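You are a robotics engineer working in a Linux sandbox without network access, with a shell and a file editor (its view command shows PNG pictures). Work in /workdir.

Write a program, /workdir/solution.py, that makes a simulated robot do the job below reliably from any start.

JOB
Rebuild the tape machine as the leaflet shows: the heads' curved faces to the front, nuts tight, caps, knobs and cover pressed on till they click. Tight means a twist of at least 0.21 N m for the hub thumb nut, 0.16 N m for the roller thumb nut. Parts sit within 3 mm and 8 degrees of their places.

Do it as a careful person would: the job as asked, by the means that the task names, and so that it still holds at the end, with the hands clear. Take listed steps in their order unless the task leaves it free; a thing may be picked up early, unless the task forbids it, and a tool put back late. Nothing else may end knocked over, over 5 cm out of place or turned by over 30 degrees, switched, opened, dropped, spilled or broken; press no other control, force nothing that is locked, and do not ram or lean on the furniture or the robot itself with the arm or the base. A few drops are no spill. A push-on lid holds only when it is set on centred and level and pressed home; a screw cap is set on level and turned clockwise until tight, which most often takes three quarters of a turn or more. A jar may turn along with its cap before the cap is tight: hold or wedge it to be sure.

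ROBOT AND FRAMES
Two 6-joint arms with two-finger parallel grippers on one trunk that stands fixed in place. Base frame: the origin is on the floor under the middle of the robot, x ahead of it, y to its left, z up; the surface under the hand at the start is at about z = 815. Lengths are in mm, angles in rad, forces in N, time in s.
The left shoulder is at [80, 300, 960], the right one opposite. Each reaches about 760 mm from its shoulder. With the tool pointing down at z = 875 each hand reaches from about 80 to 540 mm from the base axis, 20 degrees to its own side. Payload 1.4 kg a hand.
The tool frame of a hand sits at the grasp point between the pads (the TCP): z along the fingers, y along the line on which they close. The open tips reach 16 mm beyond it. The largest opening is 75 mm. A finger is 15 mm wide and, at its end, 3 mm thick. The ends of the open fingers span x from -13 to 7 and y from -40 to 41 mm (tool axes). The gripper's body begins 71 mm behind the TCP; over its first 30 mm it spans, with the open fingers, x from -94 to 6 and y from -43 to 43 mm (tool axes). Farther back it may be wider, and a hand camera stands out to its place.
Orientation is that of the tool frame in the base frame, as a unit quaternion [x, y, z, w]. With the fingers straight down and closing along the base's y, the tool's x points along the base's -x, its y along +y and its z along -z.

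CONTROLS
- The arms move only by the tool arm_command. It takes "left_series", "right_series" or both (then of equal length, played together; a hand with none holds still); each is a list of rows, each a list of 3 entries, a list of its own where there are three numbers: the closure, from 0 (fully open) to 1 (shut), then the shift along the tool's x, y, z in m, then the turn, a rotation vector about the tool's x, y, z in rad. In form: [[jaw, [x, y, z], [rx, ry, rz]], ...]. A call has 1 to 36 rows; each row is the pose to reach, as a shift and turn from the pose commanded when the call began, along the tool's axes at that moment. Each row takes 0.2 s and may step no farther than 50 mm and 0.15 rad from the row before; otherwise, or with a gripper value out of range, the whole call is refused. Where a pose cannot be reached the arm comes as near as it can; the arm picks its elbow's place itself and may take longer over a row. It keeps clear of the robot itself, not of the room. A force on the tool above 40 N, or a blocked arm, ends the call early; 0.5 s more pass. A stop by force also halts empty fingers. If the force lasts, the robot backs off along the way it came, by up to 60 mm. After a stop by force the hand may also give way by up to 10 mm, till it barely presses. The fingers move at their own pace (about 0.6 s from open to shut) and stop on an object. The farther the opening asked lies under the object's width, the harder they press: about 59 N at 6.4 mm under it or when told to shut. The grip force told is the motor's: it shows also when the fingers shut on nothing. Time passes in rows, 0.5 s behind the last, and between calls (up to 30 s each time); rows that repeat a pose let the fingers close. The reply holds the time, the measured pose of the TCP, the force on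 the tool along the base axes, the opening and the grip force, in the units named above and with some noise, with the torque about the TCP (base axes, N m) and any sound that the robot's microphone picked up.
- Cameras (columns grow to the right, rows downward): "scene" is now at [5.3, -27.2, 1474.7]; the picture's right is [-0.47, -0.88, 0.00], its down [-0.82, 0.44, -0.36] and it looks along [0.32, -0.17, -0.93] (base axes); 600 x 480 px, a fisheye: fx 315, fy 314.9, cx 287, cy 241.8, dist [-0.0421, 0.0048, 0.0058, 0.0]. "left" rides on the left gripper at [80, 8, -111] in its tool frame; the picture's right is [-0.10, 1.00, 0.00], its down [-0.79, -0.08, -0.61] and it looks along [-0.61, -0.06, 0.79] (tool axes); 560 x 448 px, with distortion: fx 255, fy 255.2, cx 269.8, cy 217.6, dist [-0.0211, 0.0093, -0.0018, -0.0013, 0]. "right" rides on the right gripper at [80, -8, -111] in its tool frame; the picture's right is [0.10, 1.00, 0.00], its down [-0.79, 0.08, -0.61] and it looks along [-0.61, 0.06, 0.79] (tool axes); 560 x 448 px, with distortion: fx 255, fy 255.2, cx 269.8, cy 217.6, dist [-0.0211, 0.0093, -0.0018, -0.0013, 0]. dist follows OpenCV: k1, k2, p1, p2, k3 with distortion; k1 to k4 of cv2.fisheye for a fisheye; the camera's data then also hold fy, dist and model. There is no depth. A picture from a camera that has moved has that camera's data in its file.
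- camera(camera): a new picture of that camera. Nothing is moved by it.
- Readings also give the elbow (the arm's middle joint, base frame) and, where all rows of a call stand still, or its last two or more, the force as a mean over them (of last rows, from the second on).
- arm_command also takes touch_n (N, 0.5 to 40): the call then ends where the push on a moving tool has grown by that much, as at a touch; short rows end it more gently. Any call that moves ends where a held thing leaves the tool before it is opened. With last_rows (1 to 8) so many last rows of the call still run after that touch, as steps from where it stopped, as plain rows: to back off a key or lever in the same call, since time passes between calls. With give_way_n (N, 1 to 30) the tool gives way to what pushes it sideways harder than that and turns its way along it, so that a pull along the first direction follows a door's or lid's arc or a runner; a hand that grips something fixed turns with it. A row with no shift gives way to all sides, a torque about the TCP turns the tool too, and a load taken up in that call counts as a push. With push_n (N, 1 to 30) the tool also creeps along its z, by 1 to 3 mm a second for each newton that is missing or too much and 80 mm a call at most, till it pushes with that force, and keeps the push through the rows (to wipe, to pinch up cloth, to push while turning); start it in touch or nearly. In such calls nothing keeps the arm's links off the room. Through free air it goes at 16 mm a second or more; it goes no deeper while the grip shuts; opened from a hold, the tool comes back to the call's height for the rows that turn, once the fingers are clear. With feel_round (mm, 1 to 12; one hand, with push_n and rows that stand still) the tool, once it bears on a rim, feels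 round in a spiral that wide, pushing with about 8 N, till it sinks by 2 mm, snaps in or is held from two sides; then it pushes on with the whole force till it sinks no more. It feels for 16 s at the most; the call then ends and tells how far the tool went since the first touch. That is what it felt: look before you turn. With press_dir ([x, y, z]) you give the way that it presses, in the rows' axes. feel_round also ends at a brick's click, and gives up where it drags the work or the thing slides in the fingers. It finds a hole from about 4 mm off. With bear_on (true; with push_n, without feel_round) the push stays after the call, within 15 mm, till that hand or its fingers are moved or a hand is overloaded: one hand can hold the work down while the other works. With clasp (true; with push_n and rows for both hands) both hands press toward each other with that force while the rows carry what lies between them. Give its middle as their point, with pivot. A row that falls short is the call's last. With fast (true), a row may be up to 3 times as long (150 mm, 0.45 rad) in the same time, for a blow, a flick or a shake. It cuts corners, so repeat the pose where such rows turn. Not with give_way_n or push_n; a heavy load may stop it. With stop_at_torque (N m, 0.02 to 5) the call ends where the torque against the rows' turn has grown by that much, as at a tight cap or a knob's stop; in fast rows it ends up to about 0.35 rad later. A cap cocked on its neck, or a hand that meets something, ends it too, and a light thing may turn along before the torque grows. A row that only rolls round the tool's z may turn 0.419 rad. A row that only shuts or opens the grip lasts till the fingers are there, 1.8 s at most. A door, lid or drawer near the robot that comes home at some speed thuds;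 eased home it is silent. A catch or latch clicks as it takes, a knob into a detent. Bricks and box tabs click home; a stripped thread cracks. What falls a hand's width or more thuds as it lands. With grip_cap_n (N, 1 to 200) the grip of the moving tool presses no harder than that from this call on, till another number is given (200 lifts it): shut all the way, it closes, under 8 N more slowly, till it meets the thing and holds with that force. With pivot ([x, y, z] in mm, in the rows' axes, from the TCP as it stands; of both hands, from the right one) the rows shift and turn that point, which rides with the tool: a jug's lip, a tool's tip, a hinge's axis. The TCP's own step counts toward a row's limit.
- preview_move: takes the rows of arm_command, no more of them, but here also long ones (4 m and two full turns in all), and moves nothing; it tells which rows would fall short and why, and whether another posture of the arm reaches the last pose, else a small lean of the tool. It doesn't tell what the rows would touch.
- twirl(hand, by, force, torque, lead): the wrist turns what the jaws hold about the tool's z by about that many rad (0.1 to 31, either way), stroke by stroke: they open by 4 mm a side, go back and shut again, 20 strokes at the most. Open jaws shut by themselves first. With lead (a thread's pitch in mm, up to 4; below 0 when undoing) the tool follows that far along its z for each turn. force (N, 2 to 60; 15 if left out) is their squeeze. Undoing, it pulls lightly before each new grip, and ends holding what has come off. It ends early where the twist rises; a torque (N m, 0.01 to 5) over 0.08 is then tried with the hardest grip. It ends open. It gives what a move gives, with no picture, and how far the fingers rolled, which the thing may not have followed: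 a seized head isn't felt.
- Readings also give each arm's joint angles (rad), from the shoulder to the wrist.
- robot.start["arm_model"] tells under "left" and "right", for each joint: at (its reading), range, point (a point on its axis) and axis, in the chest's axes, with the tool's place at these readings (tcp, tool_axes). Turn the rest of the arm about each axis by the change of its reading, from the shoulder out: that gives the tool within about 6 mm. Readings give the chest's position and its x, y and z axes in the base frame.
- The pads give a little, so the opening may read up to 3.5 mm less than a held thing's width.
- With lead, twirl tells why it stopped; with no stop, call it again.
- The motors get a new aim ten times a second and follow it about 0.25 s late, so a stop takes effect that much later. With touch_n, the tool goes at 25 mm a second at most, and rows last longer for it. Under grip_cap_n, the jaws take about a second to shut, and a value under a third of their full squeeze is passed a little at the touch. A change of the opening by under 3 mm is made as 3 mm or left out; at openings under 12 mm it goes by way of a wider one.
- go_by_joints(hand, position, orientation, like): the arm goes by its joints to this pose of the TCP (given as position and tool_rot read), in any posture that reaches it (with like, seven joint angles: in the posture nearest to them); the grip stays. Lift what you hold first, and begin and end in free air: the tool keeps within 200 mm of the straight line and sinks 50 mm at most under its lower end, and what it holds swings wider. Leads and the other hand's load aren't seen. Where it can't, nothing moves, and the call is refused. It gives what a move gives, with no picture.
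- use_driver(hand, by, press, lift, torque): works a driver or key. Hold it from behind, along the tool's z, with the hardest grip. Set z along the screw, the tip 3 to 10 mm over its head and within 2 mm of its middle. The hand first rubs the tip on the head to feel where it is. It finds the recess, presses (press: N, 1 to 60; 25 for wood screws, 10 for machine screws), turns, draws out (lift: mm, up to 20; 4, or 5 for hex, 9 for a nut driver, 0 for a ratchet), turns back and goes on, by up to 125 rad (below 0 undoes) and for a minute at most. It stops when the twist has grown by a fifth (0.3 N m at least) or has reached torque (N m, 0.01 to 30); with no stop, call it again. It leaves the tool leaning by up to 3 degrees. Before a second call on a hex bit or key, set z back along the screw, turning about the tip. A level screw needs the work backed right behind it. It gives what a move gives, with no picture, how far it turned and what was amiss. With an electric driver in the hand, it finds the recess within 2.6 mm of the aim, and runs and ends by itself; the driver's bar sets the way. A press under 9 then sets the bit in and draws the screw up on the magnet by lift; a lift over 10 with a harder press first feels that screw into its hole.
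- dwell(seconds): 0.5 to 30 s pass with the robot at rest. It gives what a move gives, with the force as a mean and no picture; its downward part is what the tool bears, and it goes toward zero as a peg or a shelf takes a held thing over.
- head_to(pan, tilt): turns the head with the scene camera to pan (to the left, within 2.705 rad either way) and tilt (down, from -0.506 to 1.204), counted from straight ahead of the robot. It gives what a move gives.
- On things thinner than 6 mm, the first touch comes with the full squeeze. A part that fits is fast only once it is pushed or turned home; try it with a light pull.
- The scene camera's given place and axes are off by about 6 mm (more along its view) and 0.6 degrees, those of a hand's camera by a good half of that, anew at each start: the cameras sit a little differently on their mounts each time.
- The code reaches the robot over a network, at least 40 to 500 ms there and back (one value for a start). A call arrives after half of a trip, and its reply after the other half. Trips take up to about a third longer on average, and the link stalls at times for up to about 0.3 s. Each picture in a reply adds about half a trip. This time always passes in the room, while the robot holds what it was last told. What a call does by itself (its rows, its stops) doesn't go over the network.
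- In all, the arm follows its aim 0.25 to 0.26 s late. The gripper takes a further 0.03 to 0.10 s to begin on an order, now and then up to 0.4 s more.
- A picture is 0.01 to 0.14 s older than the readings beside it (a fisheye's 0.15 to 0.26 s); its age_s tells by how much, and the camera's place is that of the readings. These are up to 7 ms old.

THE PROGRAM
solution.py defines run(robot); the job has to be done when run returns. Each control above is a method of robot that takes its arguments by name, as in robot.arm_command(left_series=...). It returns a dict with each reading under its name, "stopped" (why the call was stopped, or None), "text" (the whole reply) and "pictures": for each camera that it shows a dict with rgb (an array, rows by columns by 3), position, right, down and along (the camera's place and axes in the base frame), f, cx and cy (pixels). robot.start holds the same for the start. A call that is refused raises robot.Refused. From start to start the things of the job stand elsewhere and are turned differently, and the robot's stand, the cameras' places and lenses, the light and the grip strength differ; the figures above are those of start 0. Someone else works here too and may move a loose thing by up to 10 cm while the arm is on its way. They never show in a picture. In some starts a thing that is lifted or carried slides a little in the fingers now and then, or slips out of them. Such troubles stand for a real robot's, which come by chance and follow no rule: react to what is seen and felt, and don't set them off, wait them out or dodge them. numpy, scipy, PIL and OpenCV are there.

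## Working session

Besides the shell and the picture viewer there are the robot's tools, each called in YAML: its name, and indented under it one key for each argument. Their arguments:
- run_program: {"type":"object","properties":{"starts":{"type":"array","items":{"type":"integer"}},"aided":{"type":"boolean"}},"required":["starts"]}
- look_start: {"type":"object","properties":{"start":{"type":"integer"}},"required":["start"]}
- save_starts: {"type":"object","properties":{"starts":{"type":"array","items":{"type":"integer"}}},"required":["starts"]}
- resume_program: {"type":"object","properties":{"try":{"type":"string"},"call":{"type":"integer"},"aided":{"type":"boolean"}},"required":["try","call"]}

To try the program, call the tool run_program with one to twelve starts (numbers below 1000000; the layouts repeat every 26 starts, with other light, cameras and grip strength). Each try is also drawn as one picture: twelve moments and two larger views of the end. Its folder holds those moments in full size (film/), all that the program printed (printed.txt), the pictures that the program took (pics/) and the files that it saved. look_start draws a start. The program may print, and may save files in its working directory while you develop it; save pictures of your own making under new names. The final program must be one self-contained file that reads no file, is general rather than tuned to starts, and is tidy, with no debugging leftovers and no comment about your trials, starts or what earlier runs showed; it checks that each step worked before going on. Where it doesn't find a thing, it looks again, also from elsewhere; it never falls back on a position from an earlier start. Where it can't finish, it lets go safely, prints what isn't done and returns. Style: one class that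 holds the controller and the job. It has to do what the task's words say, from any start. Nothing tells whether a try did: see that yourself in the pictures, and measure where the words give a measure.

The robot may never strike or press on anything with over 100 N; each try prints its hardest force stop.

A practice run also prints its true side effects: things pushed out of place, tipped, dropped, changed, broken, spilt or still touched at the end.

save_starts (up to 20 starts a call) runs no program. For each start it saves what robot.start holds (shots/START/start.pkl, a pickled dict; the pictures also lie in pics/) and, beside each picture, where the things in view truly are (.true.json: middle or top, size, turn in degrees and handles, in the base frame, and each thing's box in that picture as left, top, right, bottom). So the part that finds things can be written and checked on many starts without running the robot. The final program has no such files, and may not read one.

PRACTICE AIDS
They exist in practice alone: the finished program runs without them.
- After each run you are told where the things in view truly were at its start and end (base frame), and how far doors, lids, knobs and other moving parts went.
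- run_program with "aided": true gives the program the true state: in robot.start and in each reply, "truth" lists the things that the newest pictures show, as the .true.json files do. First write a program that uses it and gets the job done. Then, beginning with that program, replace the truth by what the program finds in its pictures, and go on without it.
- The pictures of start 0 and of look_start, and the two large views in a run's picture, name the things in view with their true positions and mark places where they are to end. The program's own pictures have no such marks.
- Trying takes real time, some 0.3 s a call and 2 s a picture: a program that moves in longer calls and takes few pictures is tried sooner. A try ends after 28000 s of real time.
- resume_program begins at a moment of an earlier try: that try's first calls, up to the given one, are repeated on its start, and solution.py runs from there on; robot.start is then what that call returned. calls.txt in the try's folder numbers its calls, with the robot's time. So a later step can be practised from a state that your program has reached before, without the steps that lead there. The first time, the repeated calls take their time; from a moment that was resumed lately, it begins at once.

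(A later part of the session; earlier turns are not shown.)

```bash
cd /workdir/dev; cat src/60_plan.py src/80_job.py
```

```text
    # ------------------------------------------------------------------------------------------------------ planning

    def solids(self, without=None, fixed=True):
        return self.fixtures * fixed + [solid for part in self.parts if part is not without and part.in_hand is None
                                        for solid in part_solids(part.kind, part.pose)]

    def walls(self):
        return [solid for solid in self.fixtures if solid[7] > TABLE + 30 and solid[4] > 100]

    @staticmethod
    def clearance(arm, angles, opening, solids, load=None, most=12.0):
        """How near the arm, the hand and points that it carries come to any solid.  Fingertips may go nearer to tops."""
        tools = true_tool(arm, angles)
        fingers = FINGER_POINTS[:, :3] + vectors(0, np.multiply.outer(opening, FINGER_POINTS[:, 3] / 2), 0)
        points = carried(tools, fingers) + np.outer(FINGER_POINTS[:, 2] > -1, 3 * UP)
        if load is not None:
            points = np.concatenate([points, carried(tools, load) + 3 * UP], -2)
        joints = carried(arm.base, arm_frames(arm, angles)[1])
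        links = np.einsum("lj,njk->nlk", [[0, 1, 0, 0], [0, .6, .4, 0], [0, .3, .7, 0], [0, 0, 1, 0], [0, 0, 0, 1]], joints)
        gaps = distances(np.concatenate([carried(tools, HAND_BALLS[:, :3]), links], -2), solids, most + 45)
        return np.min([distances(points, solids, most).min(-1), (gaps - np.r_[HAND_BALLS[:, 3], [45] * 5]).min(-1),
                       body_room(arm, angles) - 1], 0)

    def rate(self, arm, tools, outs, openings, solids, limits=np.inf):
        """The cost of having the tool at poses and of leaving them by the ways out; endless where it is over the limits."""
        angles, away = angles_for(arm, tools), angles_for(arm, pose(outs) @ tools)
        room = np.minimum(joint_room(arm, angles), joint_room(arm, away))
        costs = (np.maximum(0.3 - room, 0) / 0.13) ** 2 + 2 * (1 + tools[:, 2, 2]) + 0.15 * angles[:, 5] ** 2
        open_ = np.flatnonzero((room > 0.03) & (costs < limits))
        gaps, openings = np.zeros(len(tools)), np.broadcast_to(openings, len(tools))
        gaps[open_] = 12
        for share in (0.0, 1.0, 0.3, 0.6):
            if len(open_):
                way = angles[open_] + share * (away - angles)[open_]
                gaps[open_] = np.minimum(gaps[open_], self.clearance(arm, way, openings[open_], solids))
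                open_ = open_[gaps[open_] > LEAST_GAP]
        return np.where(gaps > LEAST_GAP, costs + (np.maximum(7 - gaps, 0) / 2.2) ** 2, np.inf)

    def picks(self, kind, frame, solids, styles=STYLES):
        """The best grips on a standing part, one for each hand and way of holding it."""
        heading, pitch = (a.ravel() for a in np.meshgrid(HEADINGS, PITCHES))
        sides = np.round(heading / (np.pi / 2), 2) % 4 * bool(kind.box)
        middle, best = frame[:3, 3] + kind.height / 2 * UP, {}
        for style in styles:
            limit = min([pick.cost for pick in best.values()], default=np.inf) + RELAY_COST
            if style.cost > limit - 3:
                break
            tools, outs, widths, firm = holds(kind, heading, pitch, style)
            openings = widths + style.spare + 3 * (sides % 1 > 0)
            extra = np.where(firm & (openings <= FULL_OPENING), style.cost + 3 * (sides % 1 > 0), np.inf)
            tools_there, outs = frame @ tools, outs @ frame[:3, :3].T
            for arm in self.arms.values():
                blind = ~unblocked(middle, (tools_there @ arm.mount)[:, :3, 3] + outs, self.walls())
                costs = self.rate(arm, tools_there, outs, openings, solids, min(limit, 1e3) - extra) + extra + 2 * blind
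                for i in np.flatnonzero(costs < limit):
                    key = (arm.hand, sides[i], pitch[i], style.lean, style.shift, style.shallow)
                    if key not in best or costs[i] < best[key].cost:
                        best[key] = Record(arm=arm, cost=costs[i], hold=tools[i], out=outs[i], width=widths[i], blind=blind[i],
                                           opening=openings[i], square=sides[i] % 1 == 0 and style.lean == 0)
        return sorted(best.values(), key=lambda pick: pick.cost)

    def best_put(self, arm, hold, width, frames, rise, solids, extra=0.0):
        """Of a part's possible poses, the one that a hand with this hold sets it in best."""
        costs = self.rate(arm, frames @ hold, np.tile(rise * UP, (len(frames), 1)), width + 6, solids) + extra
        return Record(cost=costs.min(), frame=frames[np.argmin(costs)])

    def best_seating(self, arm, hold, width, kind, seat, solids):
        yaws = {"head cover": [0, np.pi]}.get(kind.name, [0] if kind.box else HEADINGS)
        grazing = (max(0.0, np.arctan2(-hold[2, 0], -hold[2, 2]) - 0.4) / 0.16) ** 2
        return self.best_put(arm, hold, width, seat @ pose(axes=about(2, yaws)), entry_height(seat) + 8, solids, grazing)

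    def direct_move(self, picks, kind, seat, solids):
        """The cheapest of the grips that let a part be seated as it is held."""
        best = Record(cost=np.inf, pick=None, direct=True)
        for pick in picks:
            if pick.square and pick.cost < best.cost:
                cost = pick.cost + self.best_seating(pick.arm, pick.hold, pick.width, kind, seat, solids).cost
                if cost < best.cost:
                    best = Record(cost=cost, pick=pick, direct=True)
        return best

    def waiting_places(self, part, seat, solids):
        """Poses on the panel or the table from which a part is easily taken to its seat, and what that costs."""
        kind = part.kind
        spots = np.vstack([plan_grid((-100, -170), (105, 171), 10, 0.0).reshape(-1, 3),
                           plan_grid((-240, -440), (160, 441), 20, TABLE).reshape(-1, 3)])
        room = distances(spots + 2.5 * UP, [solid for solid in solids if solid[7] > 2 or TABLE < solid[7] < 0], 70)
        room = np.minimum(room, np.where(spots[:, 2] == 0, (DECK_HALF - (0, 12) - np.abs(spots[:, :2])).min(1) + 12,
                                         distances(spots + 5 * UP, self.fixtures[:1], 200) - 30)) - min(kind.radius, 30)
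        unseen = self.spots[self.sharpness < 0.25]
        room[~self.on_table(spots, 60) | (spots[:, 2] < 0) & (cKDTree(unseen).query(spots)[0] < 40 + kind.radius)] = 0
        reaches = [np.linalg.norm((spots - carried(arm.base, arm.foot[None]))[:, :2], axis=1) for arm in self.arms.values()]
        costs = (np.maximum(np.max(reaches, 0) - 440, 0) / 40 + np.maximum(30 - room, 0) / 6 + (spots[:, 2] < 0)
                 + np.linalg.norm(spots - seat[:3, 3], axis=1) / 300)
        chosen, frames, onward = [], [], []
        for i in np.argsort(costs):
            if room[i] > 12 and len(chosen) < 12 and all(np.linalg.norm(spots[i] - other) > 80 for other in chosen):
                chosen.append(spots[i])
        for spot in chosen:
            for yaw in HEADINGS[::6] if kind.box else [0.0]:
                frame = pose(spot, about(2, yaw))
                hull = carried(frame, part_hull(kind))
                if (distances(hull + 2.5 * UP, [solid for solid in solids if solid[7] > spot[2] + 2]).min() > 8
                        and (spot[2] < 0 or (np.abs(hull[:, :2]) < DECK_HALF - (0, 13)).all())):
                    cost = self.direct_move(self.picks(kind, frame, solids, STYLES[:1]), kind, seat, solids).cost
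                    for turn in (0, 0.26, -0.26) if kind.box else HEADINGS[::2]:
                        frames.append(frame @ pose(axes=about(2, turn)))
                        onward.append(min(cost, 20) + 0.5 * (spot[2] < 0))
        return np.array(frames).reshape(-1, 4, 4), np.array(onward)

    def plan_move(self, part, seat):
        """The grip for a part's next move: to its seat, or to a place from which it can be taken there better."""
        kind, solids = part.kind, self.solids(without=part)
        picks = self.picks(kind, part.pose, solids)
        plan = self.direct_move(picks, kind, seat, solids)
        detour = RELAY_COST * (1 + part.moves)
        if picks and picks[0].cost + detour + 2 < plan.cost:
            frames, onward = self.waiting_places(part, seat, solids)
            for pick in picks[:20] if len(frames) else ():
                if pick.cost + detour + onward.min() < plan.cost:
                    put = self.best_put(pick.arm, pick.hold, pick.width, frames, kind.height + 10, solids, onward)
                    if pick.cost + detour + put.cost < plan.cost:
                        plan = Record(cost=pick.cost + detour + put.cost, pick=pick, direct=False, frame=put.frame)
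        return plan

    @staticmethod
    def climb(arm, path, height, gaps_at):
        """Lengthen a path of joint angles till the tool is at a height, each step as clear of things as can be."""
        for _ in range(50):
            tool = true_tool(arm, path[-1])
            if tool[2, 3] >= height:
                break
            trials = angles_for(arm, pose(CLIMB_STEPS[:, :3]) @ tool @ from_twist(CLIMB_STEPS * (0, 0, 0, 1, 1, 1)))
            scores = (CLIMB_STEPS[:, 2] - 25 * np.abs(CLIMB_STEPS[:, 3:]).sum(1)
                      - 100 * np.maximum(0.1 - joint_room(arm, trials), 0))
            if np.argmax(scores) or gaps_at(trials[:1])[0] < 10:
                scores += 2 * np.minimum(gaps_at(trials), 10)
            path.append(trials[np.argmax(scores)])

    def travel(self, arm, goal):
        """Take the tool to a pose through free air."""
        solids, opening = self.solids(), max(arm.jaw, arm.opening)
        load = arm.load and carried(arm.load.in_hand, part_hull(arm.load.kind))

        def gaps_at(angles):
            return self.clearance(arm, np.asarray(angles), opening, solids, load, 22)

        up, down, best = [arm_angles(arm, arm.aim)], [angles_for(arm, goal)], (-np.inf, None)
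        for height in (-10, 50, 80, 105, 130, 160, 200, 250):
            for way in (up, down):
                self.climb(arm, way, height, gaps_at)
            crossing = np.linspace(up[-1], down[-1], 40)
            places, gaps = true_tool(arm, crossing)[:, :3, 3], gaps_at(crossing)
            wanted = np.min([np.minimum(gaps[end] - 1 + 0.2 * np.linalg.norm((places - places[end])[:, :2], axis=1), 20)
                             for end in (0, -1)], 0)
            score = min((gaps - wanted).min(), 0) + 100 * min(gaps.min() - min(gaps[0], gaps[-1], 3), 0)
            if score > best[0]:
                best = (score, np.vstack([up, crossing, down[::-1]]))
            if score == 0:
                break
        path = best[1]
        gaps = gaps_at(path)
        if gaps.min() < min(gaps[0], gaps[-1], 1.5) - 1.5:
            raise Trouble("there is no free way for the hand")
        arm.offset, arm.fell_short = np.eye(4), False
        self.follow(arm, path, np.clip(2.2 * gaps, 10, 45))
        if arm.fell_short or np.linalg.norm((arm.aim - arm.reading)[:3, 3]) > 12:
            arm.aim = arm.told = arm.reading
            self.move_straight(arm, goal, 12)

    def use(self, arm):
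        self.working = arm
        for other in self.arms.values():
            if other is not arm:
                self.park(other)

    def park(self, arm):
        goal = self.parking_angles(arm)
        if np.abs(arm.angles - goal).max() > 0.1:
            self.travel(arm, true_tool(arm, goal))

    # -------------------------------------------------------------------------------------------------------- the job

    def get_ready(self):
        """Find the machine and the parts, and let each arm learn its errors from pictures of the deck."""
        for arm in self.arms.values():
            self.follow(arm, np.linspace(arm.angles, self.parking_angles(arm), 25)[1:])
        self.find_deck()
        self.survey_with_head()
        for arm in self.arms.values():
            self.use(arm)
            foot = carried(arm.base, arm.foot[None])[0] * (1, 1, 0)
            distance, bearing = np.linalg.norm(foot), np.arctan2(-foot[1], -foot[0])
            for out, height, turn, pitch in ((480, 150, 0, 0.3), (440, 120, -0.7, 0.1), (400, 120, 0.7, -0.1)):
                place = foot * (1 - min(out, distance + (out - 480) * 0.75) / distance) + height * UP
                tools = pose(place, tool_axes(bearing + turn * arm.side, pitch + np.arange(10) * 0.06))
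                self.travel(arm, tools[np.argmax(joint_room(arm, angles_for(arm, tools)) > 0.03)])
                self.observe(self.look(arm))
            if len(arm.sightings) < 2:
                raise Trouble(f"the {arm.hand} hand's camera does not see the deck")
        for _ in range(10):
            if all(len(self.loose_parts(KINDS[name])) >= len(places) for name, places, _ in LEAFLET_STEPS):
                break
            self.survey_with_hands()

    def loose_parts(self, kind):
        return [part for part in self.parts if part.kind is kind and not part.seated]

    def choose(self, kind, seats):
        """The part and the seat to go on with.  Where no such part is known, look for one."""
        for attempt in range(30):
            if self.loose_parts(kind):
                break
            say('  search',kind.name,attempt,(self.sharpness<0.2).sum()) #DBG
            if attempt % 10 == 0:
                self.sharpness *= 0.3 if attempt else 1
                self.survey_with_head()
            else:
                self.survey_with_hands()
        else:
            raise Trouble(f"no {kind.name} was found")

        def cost(part, seat):
            if part.seat is not None:
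                return -np.inf if part.seat is seat else np.inf
            side = seat[1, 3] - np.mean([other[1, 3] for other in seats])
            return (-side * part.pose[1, 3] / 100 + 100 * part.moves - 300 * min(part.sharpness, 0.3)
                    + 150 * (self.working.side * carried(self.deck, part.pose[None, :3, 3])[0, 1] < 0))

        return min(((part, seat) for part in self.loose_parts(kind) for seat in seats), key=lambda pair: cost(*pair))

    def advance(self, part, seat):
        """Take a part one move nearer to being fitted."""
        kind = part.kind
        height = (part.pose - seat)[2, 3]
        if part.seat is seat and kind.fit != "loose" and height < entry_height(seat) - 1:
            part.seated = self.tighten(part) if kind.fit == "screw" else self.press_home(part)
            return
        plan = self.plan_move(part, seat)
        say('==',kind.name,self.robot.t,len(self.robot.log),part.pose[:2,3].round(),plan.direct,plan.pick and (plan.pick.arm.hand,round(plan.pick.cost,1),round(plan.cost,1),'pitch',np.arctan2(-plan.pick.hold[2,0],-plan.pick.hold[2,2]).round(1),'blind'*bool(plan.pick.blind))) #DBG
        if plan.pick is None:
            part.moves += 1
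            self.observe(self.look_for(part.pose[None, :3, 3] + kind.height / 2 * UP))
            raise Trouble(f"no hand can take hold of the {kind.name}")
        if not self.approach(part, plan.pick):
            say('  changed',part.kind.name,part.pose[:2,3].round()) #DBG
            return
        self.pick_up(part, plan.pick)
        if plan.direct:
            self.set_on_post(plan.pick.arm, seat)
            height = self.measure_height(plan.pick.arm, part)
            part.seated = height < 4.5 and kind.fit == "loose" or height < 2.5 and kind.fit == "click" and self.clicked
        else:
            self.put_down(plan.pick.arm, plan.frame)

    def free_hands(self, seat):
        """After a mishap: stand a part that is still held in a safe place, and let go of anything else."""
        for arm in self.arms.values():
            part = arm.load
            self.send(arm, arm.aim[None], may_stop=True)
            if part and arm.opening < 5:
                arm.load = None
                self.forget(part, part.pose, self.tool(arm))
            elif part:
                above = (self.held_pose(arm) - seat)[:3, 3]
                if np.hypot(*above[:2]) < 15 and above[2] < entry_height(seat) + 5:
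                    self.move_straight(arm, raised(self.aimed(arm), entry_height(seat) + 12 - above[2]), 12)
                frames, onward = self.waiting_places(part, seat, self.solids())
                self.put_down(arm, self.best_put(arm, inverse(part.in_hand), arm.width, frames, part.kind.height + 10,
                                                 self.solids(), onward).frame)
            elif arm.jaw == 0 and arm.opening > 5:
                self.set_jaw(arm, arm.opening + 9, wait=False)
                self.move_straight(arm, raised(self.aimed(arm), 25), 15)

    def fit_all(self, kind, seats):
        """Fit the parts of one kind, trying again after each mishap."""
        for _ in range(20 * len(seats)):
            part, seat = self.choose(kind, seats)
            try:
                self.advance(part, seat)
            except Trouble as trouble:
                say('  TROUBLE',self.robot.t,trouble) #DBG
                print(f"{kind.name}: {trouble}; trying again")
                for _ in range(3):
                    with suppress(Trouble):
                        self.free_hands(seat)
                        break
            if part.seated:
                seats = [other for other in seats if other is not seat]
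            if not seats:
                return
        raise Trouble(f"a {kind.name} could not be fitted")

    def run(self):
        steps = list(LEAFLET_STEPS)
        try:
            self.get_ready()
            while steps:
                name, places, height = steps[0]
                self.fit_all(KINDS[name], [pose((*place, height)) for place in places])
                steps.pop(0)
            print("The tape machine is rebuilt.")
        except Trouble as trouble:
            print(f"Stopped: {trouble}.  Not done: {', '.join(name for name, _, _ in steps)}.")
        for arm in self.arms.values():
            with suppress(Trouble):
                self.park(arm)


def run(robot):
    TapeMachineJob(robot).run()
```

```bash
cd /workdir/dev; cat src/70_act.py; cat e8.py build.py harness.py
```

```text
    # ------------------------------------------------------------------------------------------------------ measuring

    def fit_standing(self, view, part, frame, spreads):
        """Fit a part that stands near a pose to a picture, with these doubts about its x, y, z and yaw."""
        kind = part.kind
        edges = part_edges(kind, (inverse(frame) @ view.pose)[:3, 3])
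        edges = edges[unblocked(carried(frame, edges[:, :3]), view.pose[:3, 3], self.solids(without=part), slack=6)]

        def frame_for(values):
            return pose(values[..., :3]) @ frame @ pose(axes=about(2, values[..., 3]))

        fit = fit_edges(view, lambda eye: edges, lambda values: swollen(frame_for(values), kind, values[..., 4]),
                        np.diag([*spreads[:3], spreads[3] if kind.box else 1e-3, SIZE_DOUBT]) ** 2,
                        reaches=(10, 7, 5, 3, 2, 2)[2 * (max(spreads) < 2.5):])
        fit.pose = frame_for(fit.values)
        return fit

    def measure(self, view, part, spread):
        """Correct a standing part's place, and the hand's height, by a picture.  Returns whether that shows it."""
        spreads = (spread, spread, np.clip(view.doubt[2], 0.4, 3.0), 0.15)
        turns = np.arange(12 if part.kind.box and spread > 3 else 1) * np.pi / 6
        fit = max((self.fit_standing(view, part, part.pose @ pose(axes=about(2, turn)), spreads) for turn in turns),
                  key=lambda fit: fit.hits * fit.share)
        say('  measure',view.call,view.located,view.doubt.round(1),fit.values.round(1),fit.hits,fit.seen) #DBG
        if fit.share < 0.55 or fit.hits < 25:
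            return False
        level = pose(-fit.values[2] * UP)
        part.pose, view.arm.offset = level @ fit.pose, level @ view.arm.offset
        return True

    def measure_height(self, arm, part):
        """Look how high a part stands on its post."""
        for attempt in range(3):
            view = self.look_for(part.pose[None, :3, 3] + part.kind.height * UP, arms=[arm]) if attempt else self.look(arm)
            starts = part.seat @ pose(np.outer(np.arange(0, entry_height(part.seat) + 3, 3), UP), about(2, heading_of(inverse(part.seat) @ part.pose)))
            fit = max((self.fit_standing(view, part, start, (0.5, 0.5, 2, 0.03)) for start in starts), key=lambda fit: fit.hits)
            height = (fit.pose - part.seat)[2, 3]
            say('  height',view.call,view.located,height.round(1),'felt',(part.pose-part.seat)[2,3].round(1),fit.values[:2].round(1),fit.hits,fit.seen,self.check(part)) #DBG
            if fit.share > 0.55 and fit.hits >= 25:
                part.pose = raised(part.pose, (fit.pose - part.pose)[2, 3])
                return height
        self.forget(part)
        raise Trouble(f"the {part.kind.name} is not seen on its post")

    def measure_held(self, view, part):
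        """Fit a held part's pose in the hand to a picture.  It sits as it was gripped, unless that fits clearly worse."""
        kind, frame = part.kind, view.tool @ part.in_hand
        ahead = unit(np.cross(view.tool[:3, 1], frame[:3, 2]))
        middle = pose(frame[:3, 3] + frame[:3, 2] * kind.height / 2, np.c_[ahead, np.cross(frame[:3, 2], ahead), frame[:3, 2]])

        def frame_for(values):
            return middle @ from_twist(values[..., :6]) @ inverse(middle) @ frame

        def fitted(spreads, start=None):
            return fit_edges(view, lambda eye: part_edges(kind, eye), lambda values: swollen(frame_for(values), kind, values[..., 6]),
                             np.diag([*spreads, 0.03 if kind.box else 1e-3, SIZE_DOUBT]) ** 2, start, 0 * view.hidden, (6, 4, 3, 2, 2))

        fit = fitted((1.5, 1.0, 1.2, 0.008, 0.01))
        if fit.share < 0.85 or np.linalg.norm(fit.values[:3]) > 2.5:
            slid = max((fitted((4.0, 1.0, 6.0, 0.008, 0.01), (x, 0, z, 0, 0, 0, 0))
                        for x in (0, -5, 5, -10, 10) for z in (0, -6, -12)), key=lambda fit: fit.hits)
            if slid.hits > fit.hits + 0.05 * fit.seen or slid.hits > 0.95 * fit.hits and slid.values[2] < -3:
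                fit = slid
        if fit.share < 0.7:
            tipped = max((fitted((3.0, 1.0, 6.0, 0.015, 0.3), (0, 0, z, 0, tilt, 0, 0))
                          for z in (0, -6) for tilt in (0.15, -0.15, 0.35, -0.35)), key=lambda fit: fit.hits)
            if tipped.share > fit.share + 0.12:
                fit = tipped
        say('  held',view.call,view.located,fit.values[:3].round(1),(fit.values[3:]*100).round(1),fit.hits,fit.seen) #DBG
        fit.moved = np.linalg.norm(fit.values[:3]) > 2.5 or abs(fit.values[4]) > 0.05
        fit.in_hand = inverse(view.tool) @ frame_for(fit.values)
        return fit

    # ------------------------------------------------------------------------------------------------ moving one part

    def approach(self, part, pick):
        """Bring the open hand over a part and look at it.  Returns whether the grip that was planned still suits it."""
        arm, kind, planned = pick.arm, part.kind, part.pose

        def shows(view):
            coloured = part.pose[2, 3] < TABLE + 30 and any(part is other for other in self.observe(view))
            return any(part is other for other in self.parts) and (self.measure(view, part, 4.0) or coloured)

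        def inspect():
            for _ in range(2):
                if any(part is other for other in self.parts) and shows(
                        self.look_for(part.pose[None, :3, 3] + kind.height / 2 * UP, arms=[arm])):
                    return True
            self.forget(part)
            return False

        def unchanged():
            if kind.name == "head cover" and abs(heading_of(inverse(planned) @ part.pose)) > np.pi / 2:
                part.pose = part.pose @ pose(axes=about(2, np.pi))
            change = to_twist(inverse(planned) @ part.pose)
            return part.kind is kind and np.linalg.norm(change[:3]) < 18 and abs(change[5]) < 0.3

        self.use(arm)
        if pick.blind and not (inspect() and unchanged()):
            return False
        arm.jaw = pick.opening
        self.travel(arm, pose(pick.out + 5 * UP) @ part.pose @ pick.hold)
        if not shows(self.look(arm)) and not pick.blind:
            if not (inspect() and unchanged()):
                return False
            arm.jaw = pick.opening
            self.travel(arm, pose(pick.out + 5 * UP) @ part.pose @ pick.hold)
            self.look(arm)
        if not (any(part is other for other in self.parts) and unchanged()):
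            return False
        way = angles_for(arm, pose(np.outer((0, 0.3, 0.6, 1), pick.out)) @ part.pose @ pick.hold)
        pick.gap = self.clearance(arm, way, pick.opening, self.solids(without=part)).min()
        return pick.gap > -part.moves and joint_room(arm, way).min() > 0

    def pick_up(self, part, pick):
        """Grip a part that the hand stands over, and begin to lift it."""
        arm, kind = pick.arm, part.kind
        room = min(pick.gap, (pick.opening - pick.width) / 2)
        self.settle(arm, pose(pick.out) @ part.pose @ pick.hold, np.clip(room - 3, 1.2, 3.0))
        self.shift(arm, part.pose @ pick.hold)
        self.measure(self.look(arm), part, 2.0)
        goal = part.pose @ pick.hold
        miss = (goal - self.tool(arm))[:3, 3]
        say('  down',miss) #DBG
        if np.linalg.norm(miss) > 9:
            self.move_straight(arm, pose(pick.out) @ self.aimed(arm), 15)
            raise Trouble(f"the fingers did not come down round the {kind.name}")
        if np.linalg.norm(miss) > 1.5:
            self.shift(arm, goal, wait=False)
        self.set_jaw(arm, 0)
        say('  grip',arm.opening,pick.width.round(1),(goal - self.tool(arm))[:3, 3]) #DBG
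        if not (pick.width - 4.5 < arm.opening < pick.width + 2.5 or not pick.square and arm.opening > 10):
            self.set_jaw(arm, pick.opening, wait=False)
            self.move_straight(arm, pose(pick.out) @ self.aimed(arm), 15)
            self.forget(part)
            raise Trouble(f"what the fingers met is not as wide as the {kind.name}")
        part.in_hand, arm.load, arm.width = inverse(self.tool(arm)) @ part.pose, part, pick.width
        part.in_hand[1, 3] = inverse(pick.hold)[1, 3]
        out = pick.out if part.seat is None else (entry_height(part.seat) + 8 - (part.pose - part.seat)[2, 3]) * UP
        part.seat = None
        self.move_straight(arm, pose(out) @ self.aimed(arm), 15, wait=False)

    def let_go(self, arm, part, frame):
        """Take the strain off the arm, open the fingers and draw them away upward."""
        self.follow(arm, angles_for(arm, raised(true_tool(arm, arm.angles), -1.0))[None], 15, wait=False)
        self.set_jaw(arm, arm.opening + 9, wait=False)
        part.in_hand, part.pose, arm.load = None, frame, None
        self.move_straight(arm, raised(self.aimed(arm), part.kind.height + 5), 15)

    def put_down(self, arm, frame):
        """Stand the held part on the table or the panel."""
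        part = arm.load
        self.travel(arm, raised(frame @ inverse(part.in_hand), 16))
        fit = self.measure_held(self.look(arm), part)
        if fit.share > 0.55:
            part.in_hand = fit.in_hand
        self.shift(arm, raised(frame, -5) @ inverse(part.in_hand), 6)
        self.let_go(arm, part, pose((*self.held_pose(arm)[:2, 3], frame[2, 3]), frame[:3, :3]))
        part.moves, part.sharpness = part.moves + 1, 0.5

    # ------------------------------------------------------------------------------------------------ fitting one part

    def carrying(self, arm, seat, spot, heights):
        """Joint angles that bring the held part's foot to heights over a spot of its seat."""
        return angles_for(arm, arm.bias @ pose(vectors(*spot, heights)) @ seat @ inverse(arm.load.in_hand))

    def peck(self, arm, seat, spot, level, lift, depth=7.0):
        """Lift the held part and set it down on a spot of a level.  Returns where its foot has come to rest.

        Each joint comes from the same side every time, so that its friction leaves the same lag, which is allowed for.
        """
        path = self.carrying(arm, seat, spot, level + np.r_[lift, np.linspace(lift / 2, -depth, 5)])
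        path[0] -= 0.0015 * lift * np.where(path[-1] < path[0] - 0.002, -1, 1)
        clear = max(0, level + lift / 2 - (inverse(arm.bias) @ self.aimed(arm) @ arm.load.in_hand - seat)[2, 3])
        self.follow(arm, np.array([angles_for(arm, raised(self.aimed(arm), clear)), path[0]]), 25, path[1:])
        landed = (self.held_pose(arm) - seat)[:3, 3]
        arm.bias = pose((*0.8 * np.clip(spot - landed[:2], -2.5, 2.5), 0)) @ arm.bias
        say('  peck',np.array(spot),landed,round(level,1)) #DBG
        return landed

    def seek_hole(self, arm, seat, touches, middle, doubt, lift, tries):
        """Peck at the likeliest spots till the held part sinks in.  Each touch on top rules out the spot where it was."""
        offsets = SEARCH_SPOTS - middle
        for _ in range(tries):
            chances = (1 + np.einsum("xyi,ij,xyj->xy", offsets, np.linalg.inv(doubt), offsets) / 4) ** -3
            top = max(touch[2] for touch in touches)
            for touch in touches:
                near = np.exp(-(np.linalg.norm(SEARCH_SPOTS - touch[:2], axis=2) / 1.1) ** 4)
                chances *= 0.05 + near if touch[2] < top - SUNK_IN else 1 - 0.9 * near
            spot = SEARCH_SPOTS.reshape(-1, 2)[np.argmax(gaussian_filter(chances, 2.5))]
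            touches.append(self.peck(arm, seat, spot, top, lift))
            if abs(touches[-1][2] - top) > SUNK_IN:
                return touches[-1][2] < top
        return False

    def thread_on(self, arm, seat):
        """Find the post with the held part.

        The first touch is made beside the post's middle, to feel its height.  The camera judges distance worst: what
        the height was out by moves the guess along its line of sight, and the doubt is longest along that line.
        """
        part, entry, touches = arm.load, entry_height(seat), []
        for side in (1, -1, 1, -1):
            view = self.look(arm)
            fit = self.measure_held(view, part)
            if fit.share < 0.45:
                raise Trouble(f"the {part.kind.name} does not sit well in the fingers")
            self.note_bias(arm)
            if not touches or fit.moved:
                part.in_hand = fit.in_hand
                sight = unit((view.tool @ part.in_hand - view.pose)[:3, 3])
                touches = [self.peck(arm, seat, 3.4 * side * unit(view.tool[:2, 1]), entry, 10, 11)]
            error = max(touch[2] for touch in touches) - entry
            middle = sight[:2] * error * sight[2] / (sight[2] ** 2 + 0.28)
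            doubt = 0.65 ** 2 * np.eye(2) + 1.2 ** 2 * np.outer(sight[:2], sight[:2])
            if error < -7:
                touches, error = [], 0
            elif self.seek_hole(arm, seat, touches, middle, doubt, 8, 7):
                error = max(touch[2] for touch in touches) - entry
                say('  IN',part.kind.name,len(touches),'sight',sight,'across',unit(view.tool[:2,1]),'middle',middle,'landed',touches[-1],'top',round(error,2)) #DBG
                correction = pose((*-touches[-1][:2], -error))
                part.in_hand = inverse(self.tool(arm)) @ correction @ self.held_pose(arm)
                return
            self.move_straight(arm, raised(self.aimed(arm), entry + error + 9 - (self.aimed(arm) @ part.in_hand - seat)[2, 3]), 15, wait=False)
            self.follow(arm, self.carrying(arm, seat, (0, 0), np.array([entry + error + 9])), 15)
        raise Trouble(f"the {part.kind.name} did not go onto its post")

    def slide_down(self, arm, seat):
        """Take the held part down its post.  Where it catches on a shoulder, feel for the way over that."""
        spot, height = np.zeros(2), (self.held_pose(arm) - seat)[2, 3]
        for _ in range(5):
            aim = max(height - 24, -6)
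            self.follow(arm, self.carrying(arm, seat, spot, np.linspace(height, aim, 5)), 6)
            landed = (self.held_pose(arm) - seat)[:3, 3]
            say('  home',landed,arm.force) #DBG
            if landed[2] > max(aim + 6, 11):
                touches = [landed]
                if not self.seek_hole(arm, seat, touches, np.zeros(2), np.eye(2), 5, 6):
                    return
                landed = touches[-1]
                spot = landed[:2]
            elif aim < 0:
                return
            height = landed[2]

    def set_on_post(self, arm, seat):
        """Carry the held part to its seat and leave it there, as far down as it goes by itself."""
        part = arm.load
        frame = self.best_seating(arm, inverse(part.in_hand), arm.width, part.kind, seat, self.solids()).frame
        self.travel(arm, raised(frame @ inverse(part.in_hand), entry_height(seat) + 12))
        self.clicked = False
        self.thread_on(arm, frame)
        if part.kind.fit != "screw":
            self.slide_down(arm, frame)
        part.seat = seat
        self.let_go(arm, part, raised(frame, (self.held_pose(arm) - seat)[2, 3]))

    def turning_arc(self, kind, seat):
        """The hand that can turn a nut farthest in one stroke, and its tool's poses along that stroke."""
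        headings, solids, best = -np.arange(0, 4 * np.pi, ARC_STEP), self.solids(), (-np.inf, None, None)
        solids = [solid for solid in solids if np.hypot(*(solid[:2] - seat[:2, 3])) > 3 or solid[7] < seat[2, 3] + 1]
        for arm in self.arms.values():
            for pitch in PITCHES[3:]:
                tools = seat @ holds(kind, headings, pitch, STYLES[0])[0]
                angles = angles_for(arm, tools)
                free = (joint_room(arm, angles) > 0.12) & (joint_room(arm, angles_for(arm, raised(tools, 35))) > 0.03)
                if free.any():
                    free[free] = self.clearance(arm, angles[free], kind.grip + 12, solids) > 2
                ends = np.flatnonzero(np.diff(np.r_[False, free, False])).reshape(-1, 2)
                for first, last in ends:
                    score = min((last - first) * ARC_STEP, 2.7) * (1 - 0.3 * abs(pitch)) * (1 + 0.15 * (arm is self.working))
                    spare = max(0, (last - first - 54) // 2)
                    if score > best[0]:
                        best = (score, arm, tools[first + spare:last - spare])
        if best[0] < 0.2:
            raise Trouble("no hand can turn the nut")
        return best[1:]

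    def twist_felt(self, arm, seat):
        """The torque on the hand about an upright axis."""
        lever = self.deck[:3, :3] @ (self.tool(arm) - seat)[:3, 3] / 1000
        return (arm.moment + np.cross(lever, arm.force))[2]

    def tighten(self, part):
        """Turn a nut clockwise, stroke by stroke, and return whether it has come tight.

        The strokes are brisk while the nut stands high, then watchful, and once the twist rises they are cut into
        small steps till it is well over the mark.
        """
        kind, seat = part.kind, part.seat
        arm, arc = self.turning_arc(kind, seat)
        height, at, lead = (part.pose - seat)[2, 3], len(arc) // 2, ARC_STEP * kind.pitch / (2 * np.pi)
        say('  arc',arm.hand,len(arc)*ARC_STEP,np.arccos(-arc[0,2,2]).round(2),height.round(1)) #DBG
        self.use(arm)
        arm.jaw = kind.grip + 12
        self.travel(arm, raised(arc[at], height + 18))
        self.look(arm)
        self.settle(arm, raised(arc[at], height + 16), 1.5)
        self.shift(arm, raised(arc[at], height), wait=False)
        arc = inverse(arm.offset) @ arc
        self.set_jaw(arm, 0)
        free, wary, firm, turned = [0.06], 0, 0, 0.0
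        while firm < 8 and turned < 70 and abs(arm.opening - kind.grip + 1) < 4:
            brisk = not wary and height - len(arc) * lead > 1.2
            if at == len(arc) - 1:
                at = 0
                self.set_jaw(arm, kind.grip + 12, wait=False)
                self.follow(arm, angles_for(arm, raised(arc[::-1], height)), 56, wait=False, fast=True)
                self.set_jaw(arm, 0, wait=not brisk, fast=True)
            last = min(at + 2, len(arc) - 1) if wary else len(arc) - 1
            path = angles_for(arm, raised(arc[at + 1:last + 1], height - (3 if turned < 4 else 1)))
            if brisk:
                self.follow(arm, path, 56, fast=True)
            elif wary:
                self.follow(arm, path, 28)
            elif self.follow(arm, path, 28, may_stop=True, stop_at_torque=0.35):
                wary, last = 4, at + np.argmin(np.abs(wrap(heading_of(arc[at:]) - heading_of(true_tool(arm, arm.angles)))))
            twist = self.twist_felt(arm, seat) - np.median(free)
            if not wary:
                free.append(twist + np.median(free))
            wary = 4 if twist > 0.17 else max(wary - 1, 0)
            firm = firm + (4 if twist > 0.42 else 1) if twist > 1.5 * kind.torque else 0
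            turned, height, at = turned + (last - at) * ARC_STEP, max(0, height - (last - at) * lead), last
            say('  turn',round(turned,1),'h',round(height,1),'twist',twist.round(2),np.median(free).round(2),(self.tool(arm)-arm.offset@arc[at])[:3,3].round(1),arm.opening,wary) #DBG
        self.let_go(arm, part, raised(seat, height))
        return self.measure_height(arm, part) < 2.5 and firm >= 8

    @staticmethod
    def bearing(arm, angles, point):
        """How far beyond these angles the joints must be told to go for the tool to bear down on a point with 1 N."""
        tools = true_tool(arm, angles + np.vstack([np.zeros(6), 1e-5 * np.eye(6)]))
        moves = carried(tools[1:] @ inverse(tools[0]), point[None])[:, 0] - point
        return -moves[:, 2] / 1e-5 / 1000 / JOINT_STIFFNESS

    def press_home(self, part):
        """Press on a part's top with the shut fingers, harder and harder, and return whether it has clicked."""
        top, solids = part.pose[:3, 3] + part.kind.height * UP, self.solids(without=part)
        heading, pitch = (a.ravel() for a in np.meshgrid(HEADINGS, np.arange(-3, 8) / 10))
        corners = vectors(np.interp(pitch, (-0.1, 0.1), (-5, 5.5)), 0, FINGER_TIP)
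        tools = pose(top, tool_axes(heading, pitch)) @ pose(-corners)
        options = []
        for arm in self.arms.values():
            costs = self.rate(arm, tools, np.tile(15 * UP, (len(tools), 1)), 0, solids) + 2 * (arm is not self.working)
            for i in np.argsort(costs)[:60]:
                angles = angles_for(arm, tools[i])
                pressing = angles + 38 * self.bearing(arm, angles, top)
                options.append((costs[i] + max(3 - min(joint_room(arm, pressing) * 100, body_room(arm, pressing)), 0), arm, tools[i]))
        cost, arm, tool = min(options, key=lambda option: option[0])
        self.use(arm)
        arm.jaw = 0
        self.travel(arm, raised(tool, 12))
        self.look(arm)
        self.settle(arm, raised(tool, 10), 1.5)
        above = self.aimed(arm)
        self.shift(arm, tool, wait=False)
        angles, last = arm_angles(arm, arm.aim), 0
        push = self.bearing(arm, angles, top)
        for force in (15, 22, 28, 34, 39, 44):
            stopped = self.follow(arm, angles + np.outer(np.linspace(last, force, 5)[1:], push), 10, may_stop=True)
            say('  push',force,(self.tool(arm)-tool)[:3,3].round(1),arm.force,stopped,self.clicked) #DBG
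            last = force
            if self.clicked or stopped:
                break
        if not stopped:
            self.follow(arm, angles + np.outer(np.linspace(last, 0, 8)[1:], push), 25, wait=False)
        self.move_straight(arm, raised(above, 15), 15)
        return self.measure_height(arm, part) < 2.5 and self.clicked
def check(J,part):
    t=truth_of(J,J.robot,part.kind.name,part.seat[:3,3]); return '' if t is None else f'T{t[0].round()} {t[2]}'
TapeMachineJob.check=check
def report(J):
    n,d,T=J.layout; out=[]; used=set()
    for name,x,y,yaw in T:
        if name not in KINDS: continue
        c=np.array([x,y])-d; e,j=min((np.linalg.norm(p.pose[:2,3]-c),j) for j,p in enumerate(J.parts)); p=J.parts[j]
        if e>25: out.append(f"MISS {name}{c.astype(int)}"); continue
        used.add(j)
        if p.kind.name!=name: out.append(f"{name}->{p.kind.name}")
        elif e>12: out.append(f"off {name} {e:.0f}")
    return '; '.join(out+[f'EXTRA {p.kind.name}{p.pose[:2,3].astype(int)}' for j,p in enumerate(J.parts) if j not in used])
def set_layout(J,robot):
    T=robot.start['truth']
    n=max(LAYOUTS,key=lambda n:sum(any(t['name']==u[0] and abs(t['centre'][0]-u[1])+abs(t['centre'][1]-u[2])<4 for u in LAYOUTS[n][1]) for t in T))
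    d,T=LAYOUTS[n]; d=np.array((d[0]-1,d[1]-3)); J.true_deck=np.r_[d,815.]; J.layout=(n,d,T)
def experiment(robot):
    global print
    real=print; print=lambda *a:None
    J=TapeMachineJob(robot); set_layout(J,robot); J.get_ready(); say('READY',robot.t,J.layout[0],report(J)); bad=[]
    for name,places,height in LEAFLET_STEPS:
        if any(places==b or name=='head cover' and abs(b[0][0]+43)<1 for b in bad): continue
        seats=[pose((*p,height)) for p in places]
        try: J.fit_all(KINDS[name],seats)
        except Exception as e:
            say('FAILED',name,e if isinstance(e,Trouble) else traceback.format_exc()); real('FAILED',name,str(e)[:60]); bad.append(places)
            with suppress(Exception): J.free_hands(seats[0])
    for a in J.arms.values(): J.park(a)
    J.look_with_head(np.arctan2(*J.deck[1::-1,3]),1.0); say('END',robot.t)
import sys,glob,os
d=os.path.dirname(os.path.abspath(__file__))
def source(): return ''.join(open(f).read() for f in sorted(glob.glob(d+'/src/*.py')))
if __name__=='__main__':
    s=source()
    if len(sys.argv)==1: s=''.join(l for l in s.splitlines(True) if '#DBG' not in l)
    if len(sys.argv)>1: s+=open(d+'/harness.py').read()+''.join(open(f).read() for f in sys.argv[1:])
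    compile(s,'solution.py','exec'); open(d+'/../solution.py','w').write(s)

# ===== practice harness (not part of the final program) =====
import pickle, time, traceback
np.set_printoptions(precision=2, suppress=True, linewidth=200)
LIMIT=1700
class TimeUp(BaseException): pass
class Logged:
    def __init__(s, robot):
        s.r, s.start, s.Refused, s.log, s.t = robot, robot.start, robot.Refused, [], 0
        s.real={}; s.t0=time.time(); s.add('start', {}, robot.start)
    def add(s, n, k, r):
        r = dict(r); r['pictures'] = {c: {**p, 'rgb': None} for c, p in r.get('pictures', {}).items()}
        s.t = r.get('time', s.t); s.last = r
        s.log.append((n, k, r))
    def __getattr__(s, n):
        def f(**k):
            t=time.time(); r = getattr(s.r, n)(**k); s.real[n]=s.real.get(n,0)+time.time()-t; s.add(n, k, r)
            if s.t>LIMIT: raise TimeUp()
            return r
        return f
    def save(s):
        pickle.dump(s.log, open('log.pkl', 'wb')); pickle.dump(_views, open('views.pkl', 'wb'))
_out = []; _views = {}
def _recorded(method):
    def f(J, *a, **k):
        v = method(J, *a, **k); arm = v.arm; v.call = len(J.robot.log) - 1
        _views[v.call] = dict({k: x for k, x in vars(v).items() if k not in ('image', 'hidden', 'arm', 'fit', 'tones')}, hand=arm and arm.hand,
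            opening=arm and arm.opening, load=arm and arm.load and (arm.load.kind.name, arm.load.in_hand), deck=J.deck,
            parts=[(p.kind.name, p.pose.copy(), p.seated) for p in J.parts if p.in_hand is None and p.kind])
        return v
    return f
TapeMachineJob.look = _recorded(TapeMachineJob.look)
TapeMachineJob.look_with_head = _recorded(TapeMachineJob.look_with_head)
def say(*a):
    _out.append(' '.join(str(x) for x in a))
def run(robot):
    lg = Logged(robot)
    try:
        experiment(lg)
    except TimeUp: say('TIME UP'); print('time up')
    except Exception:
        say(traceback.format_exc()); print(traceback.format_exc()[-400:])
    finally:
        say('REAL',round(time.time()-lg.t0),{k:round(v) for k,v in lg.real.items()},'cpu',round(time.process_time()),'sim',lg.t); lg.save(); open('out.txt', 'w').write('\n'.join(_out) + '\n')
```

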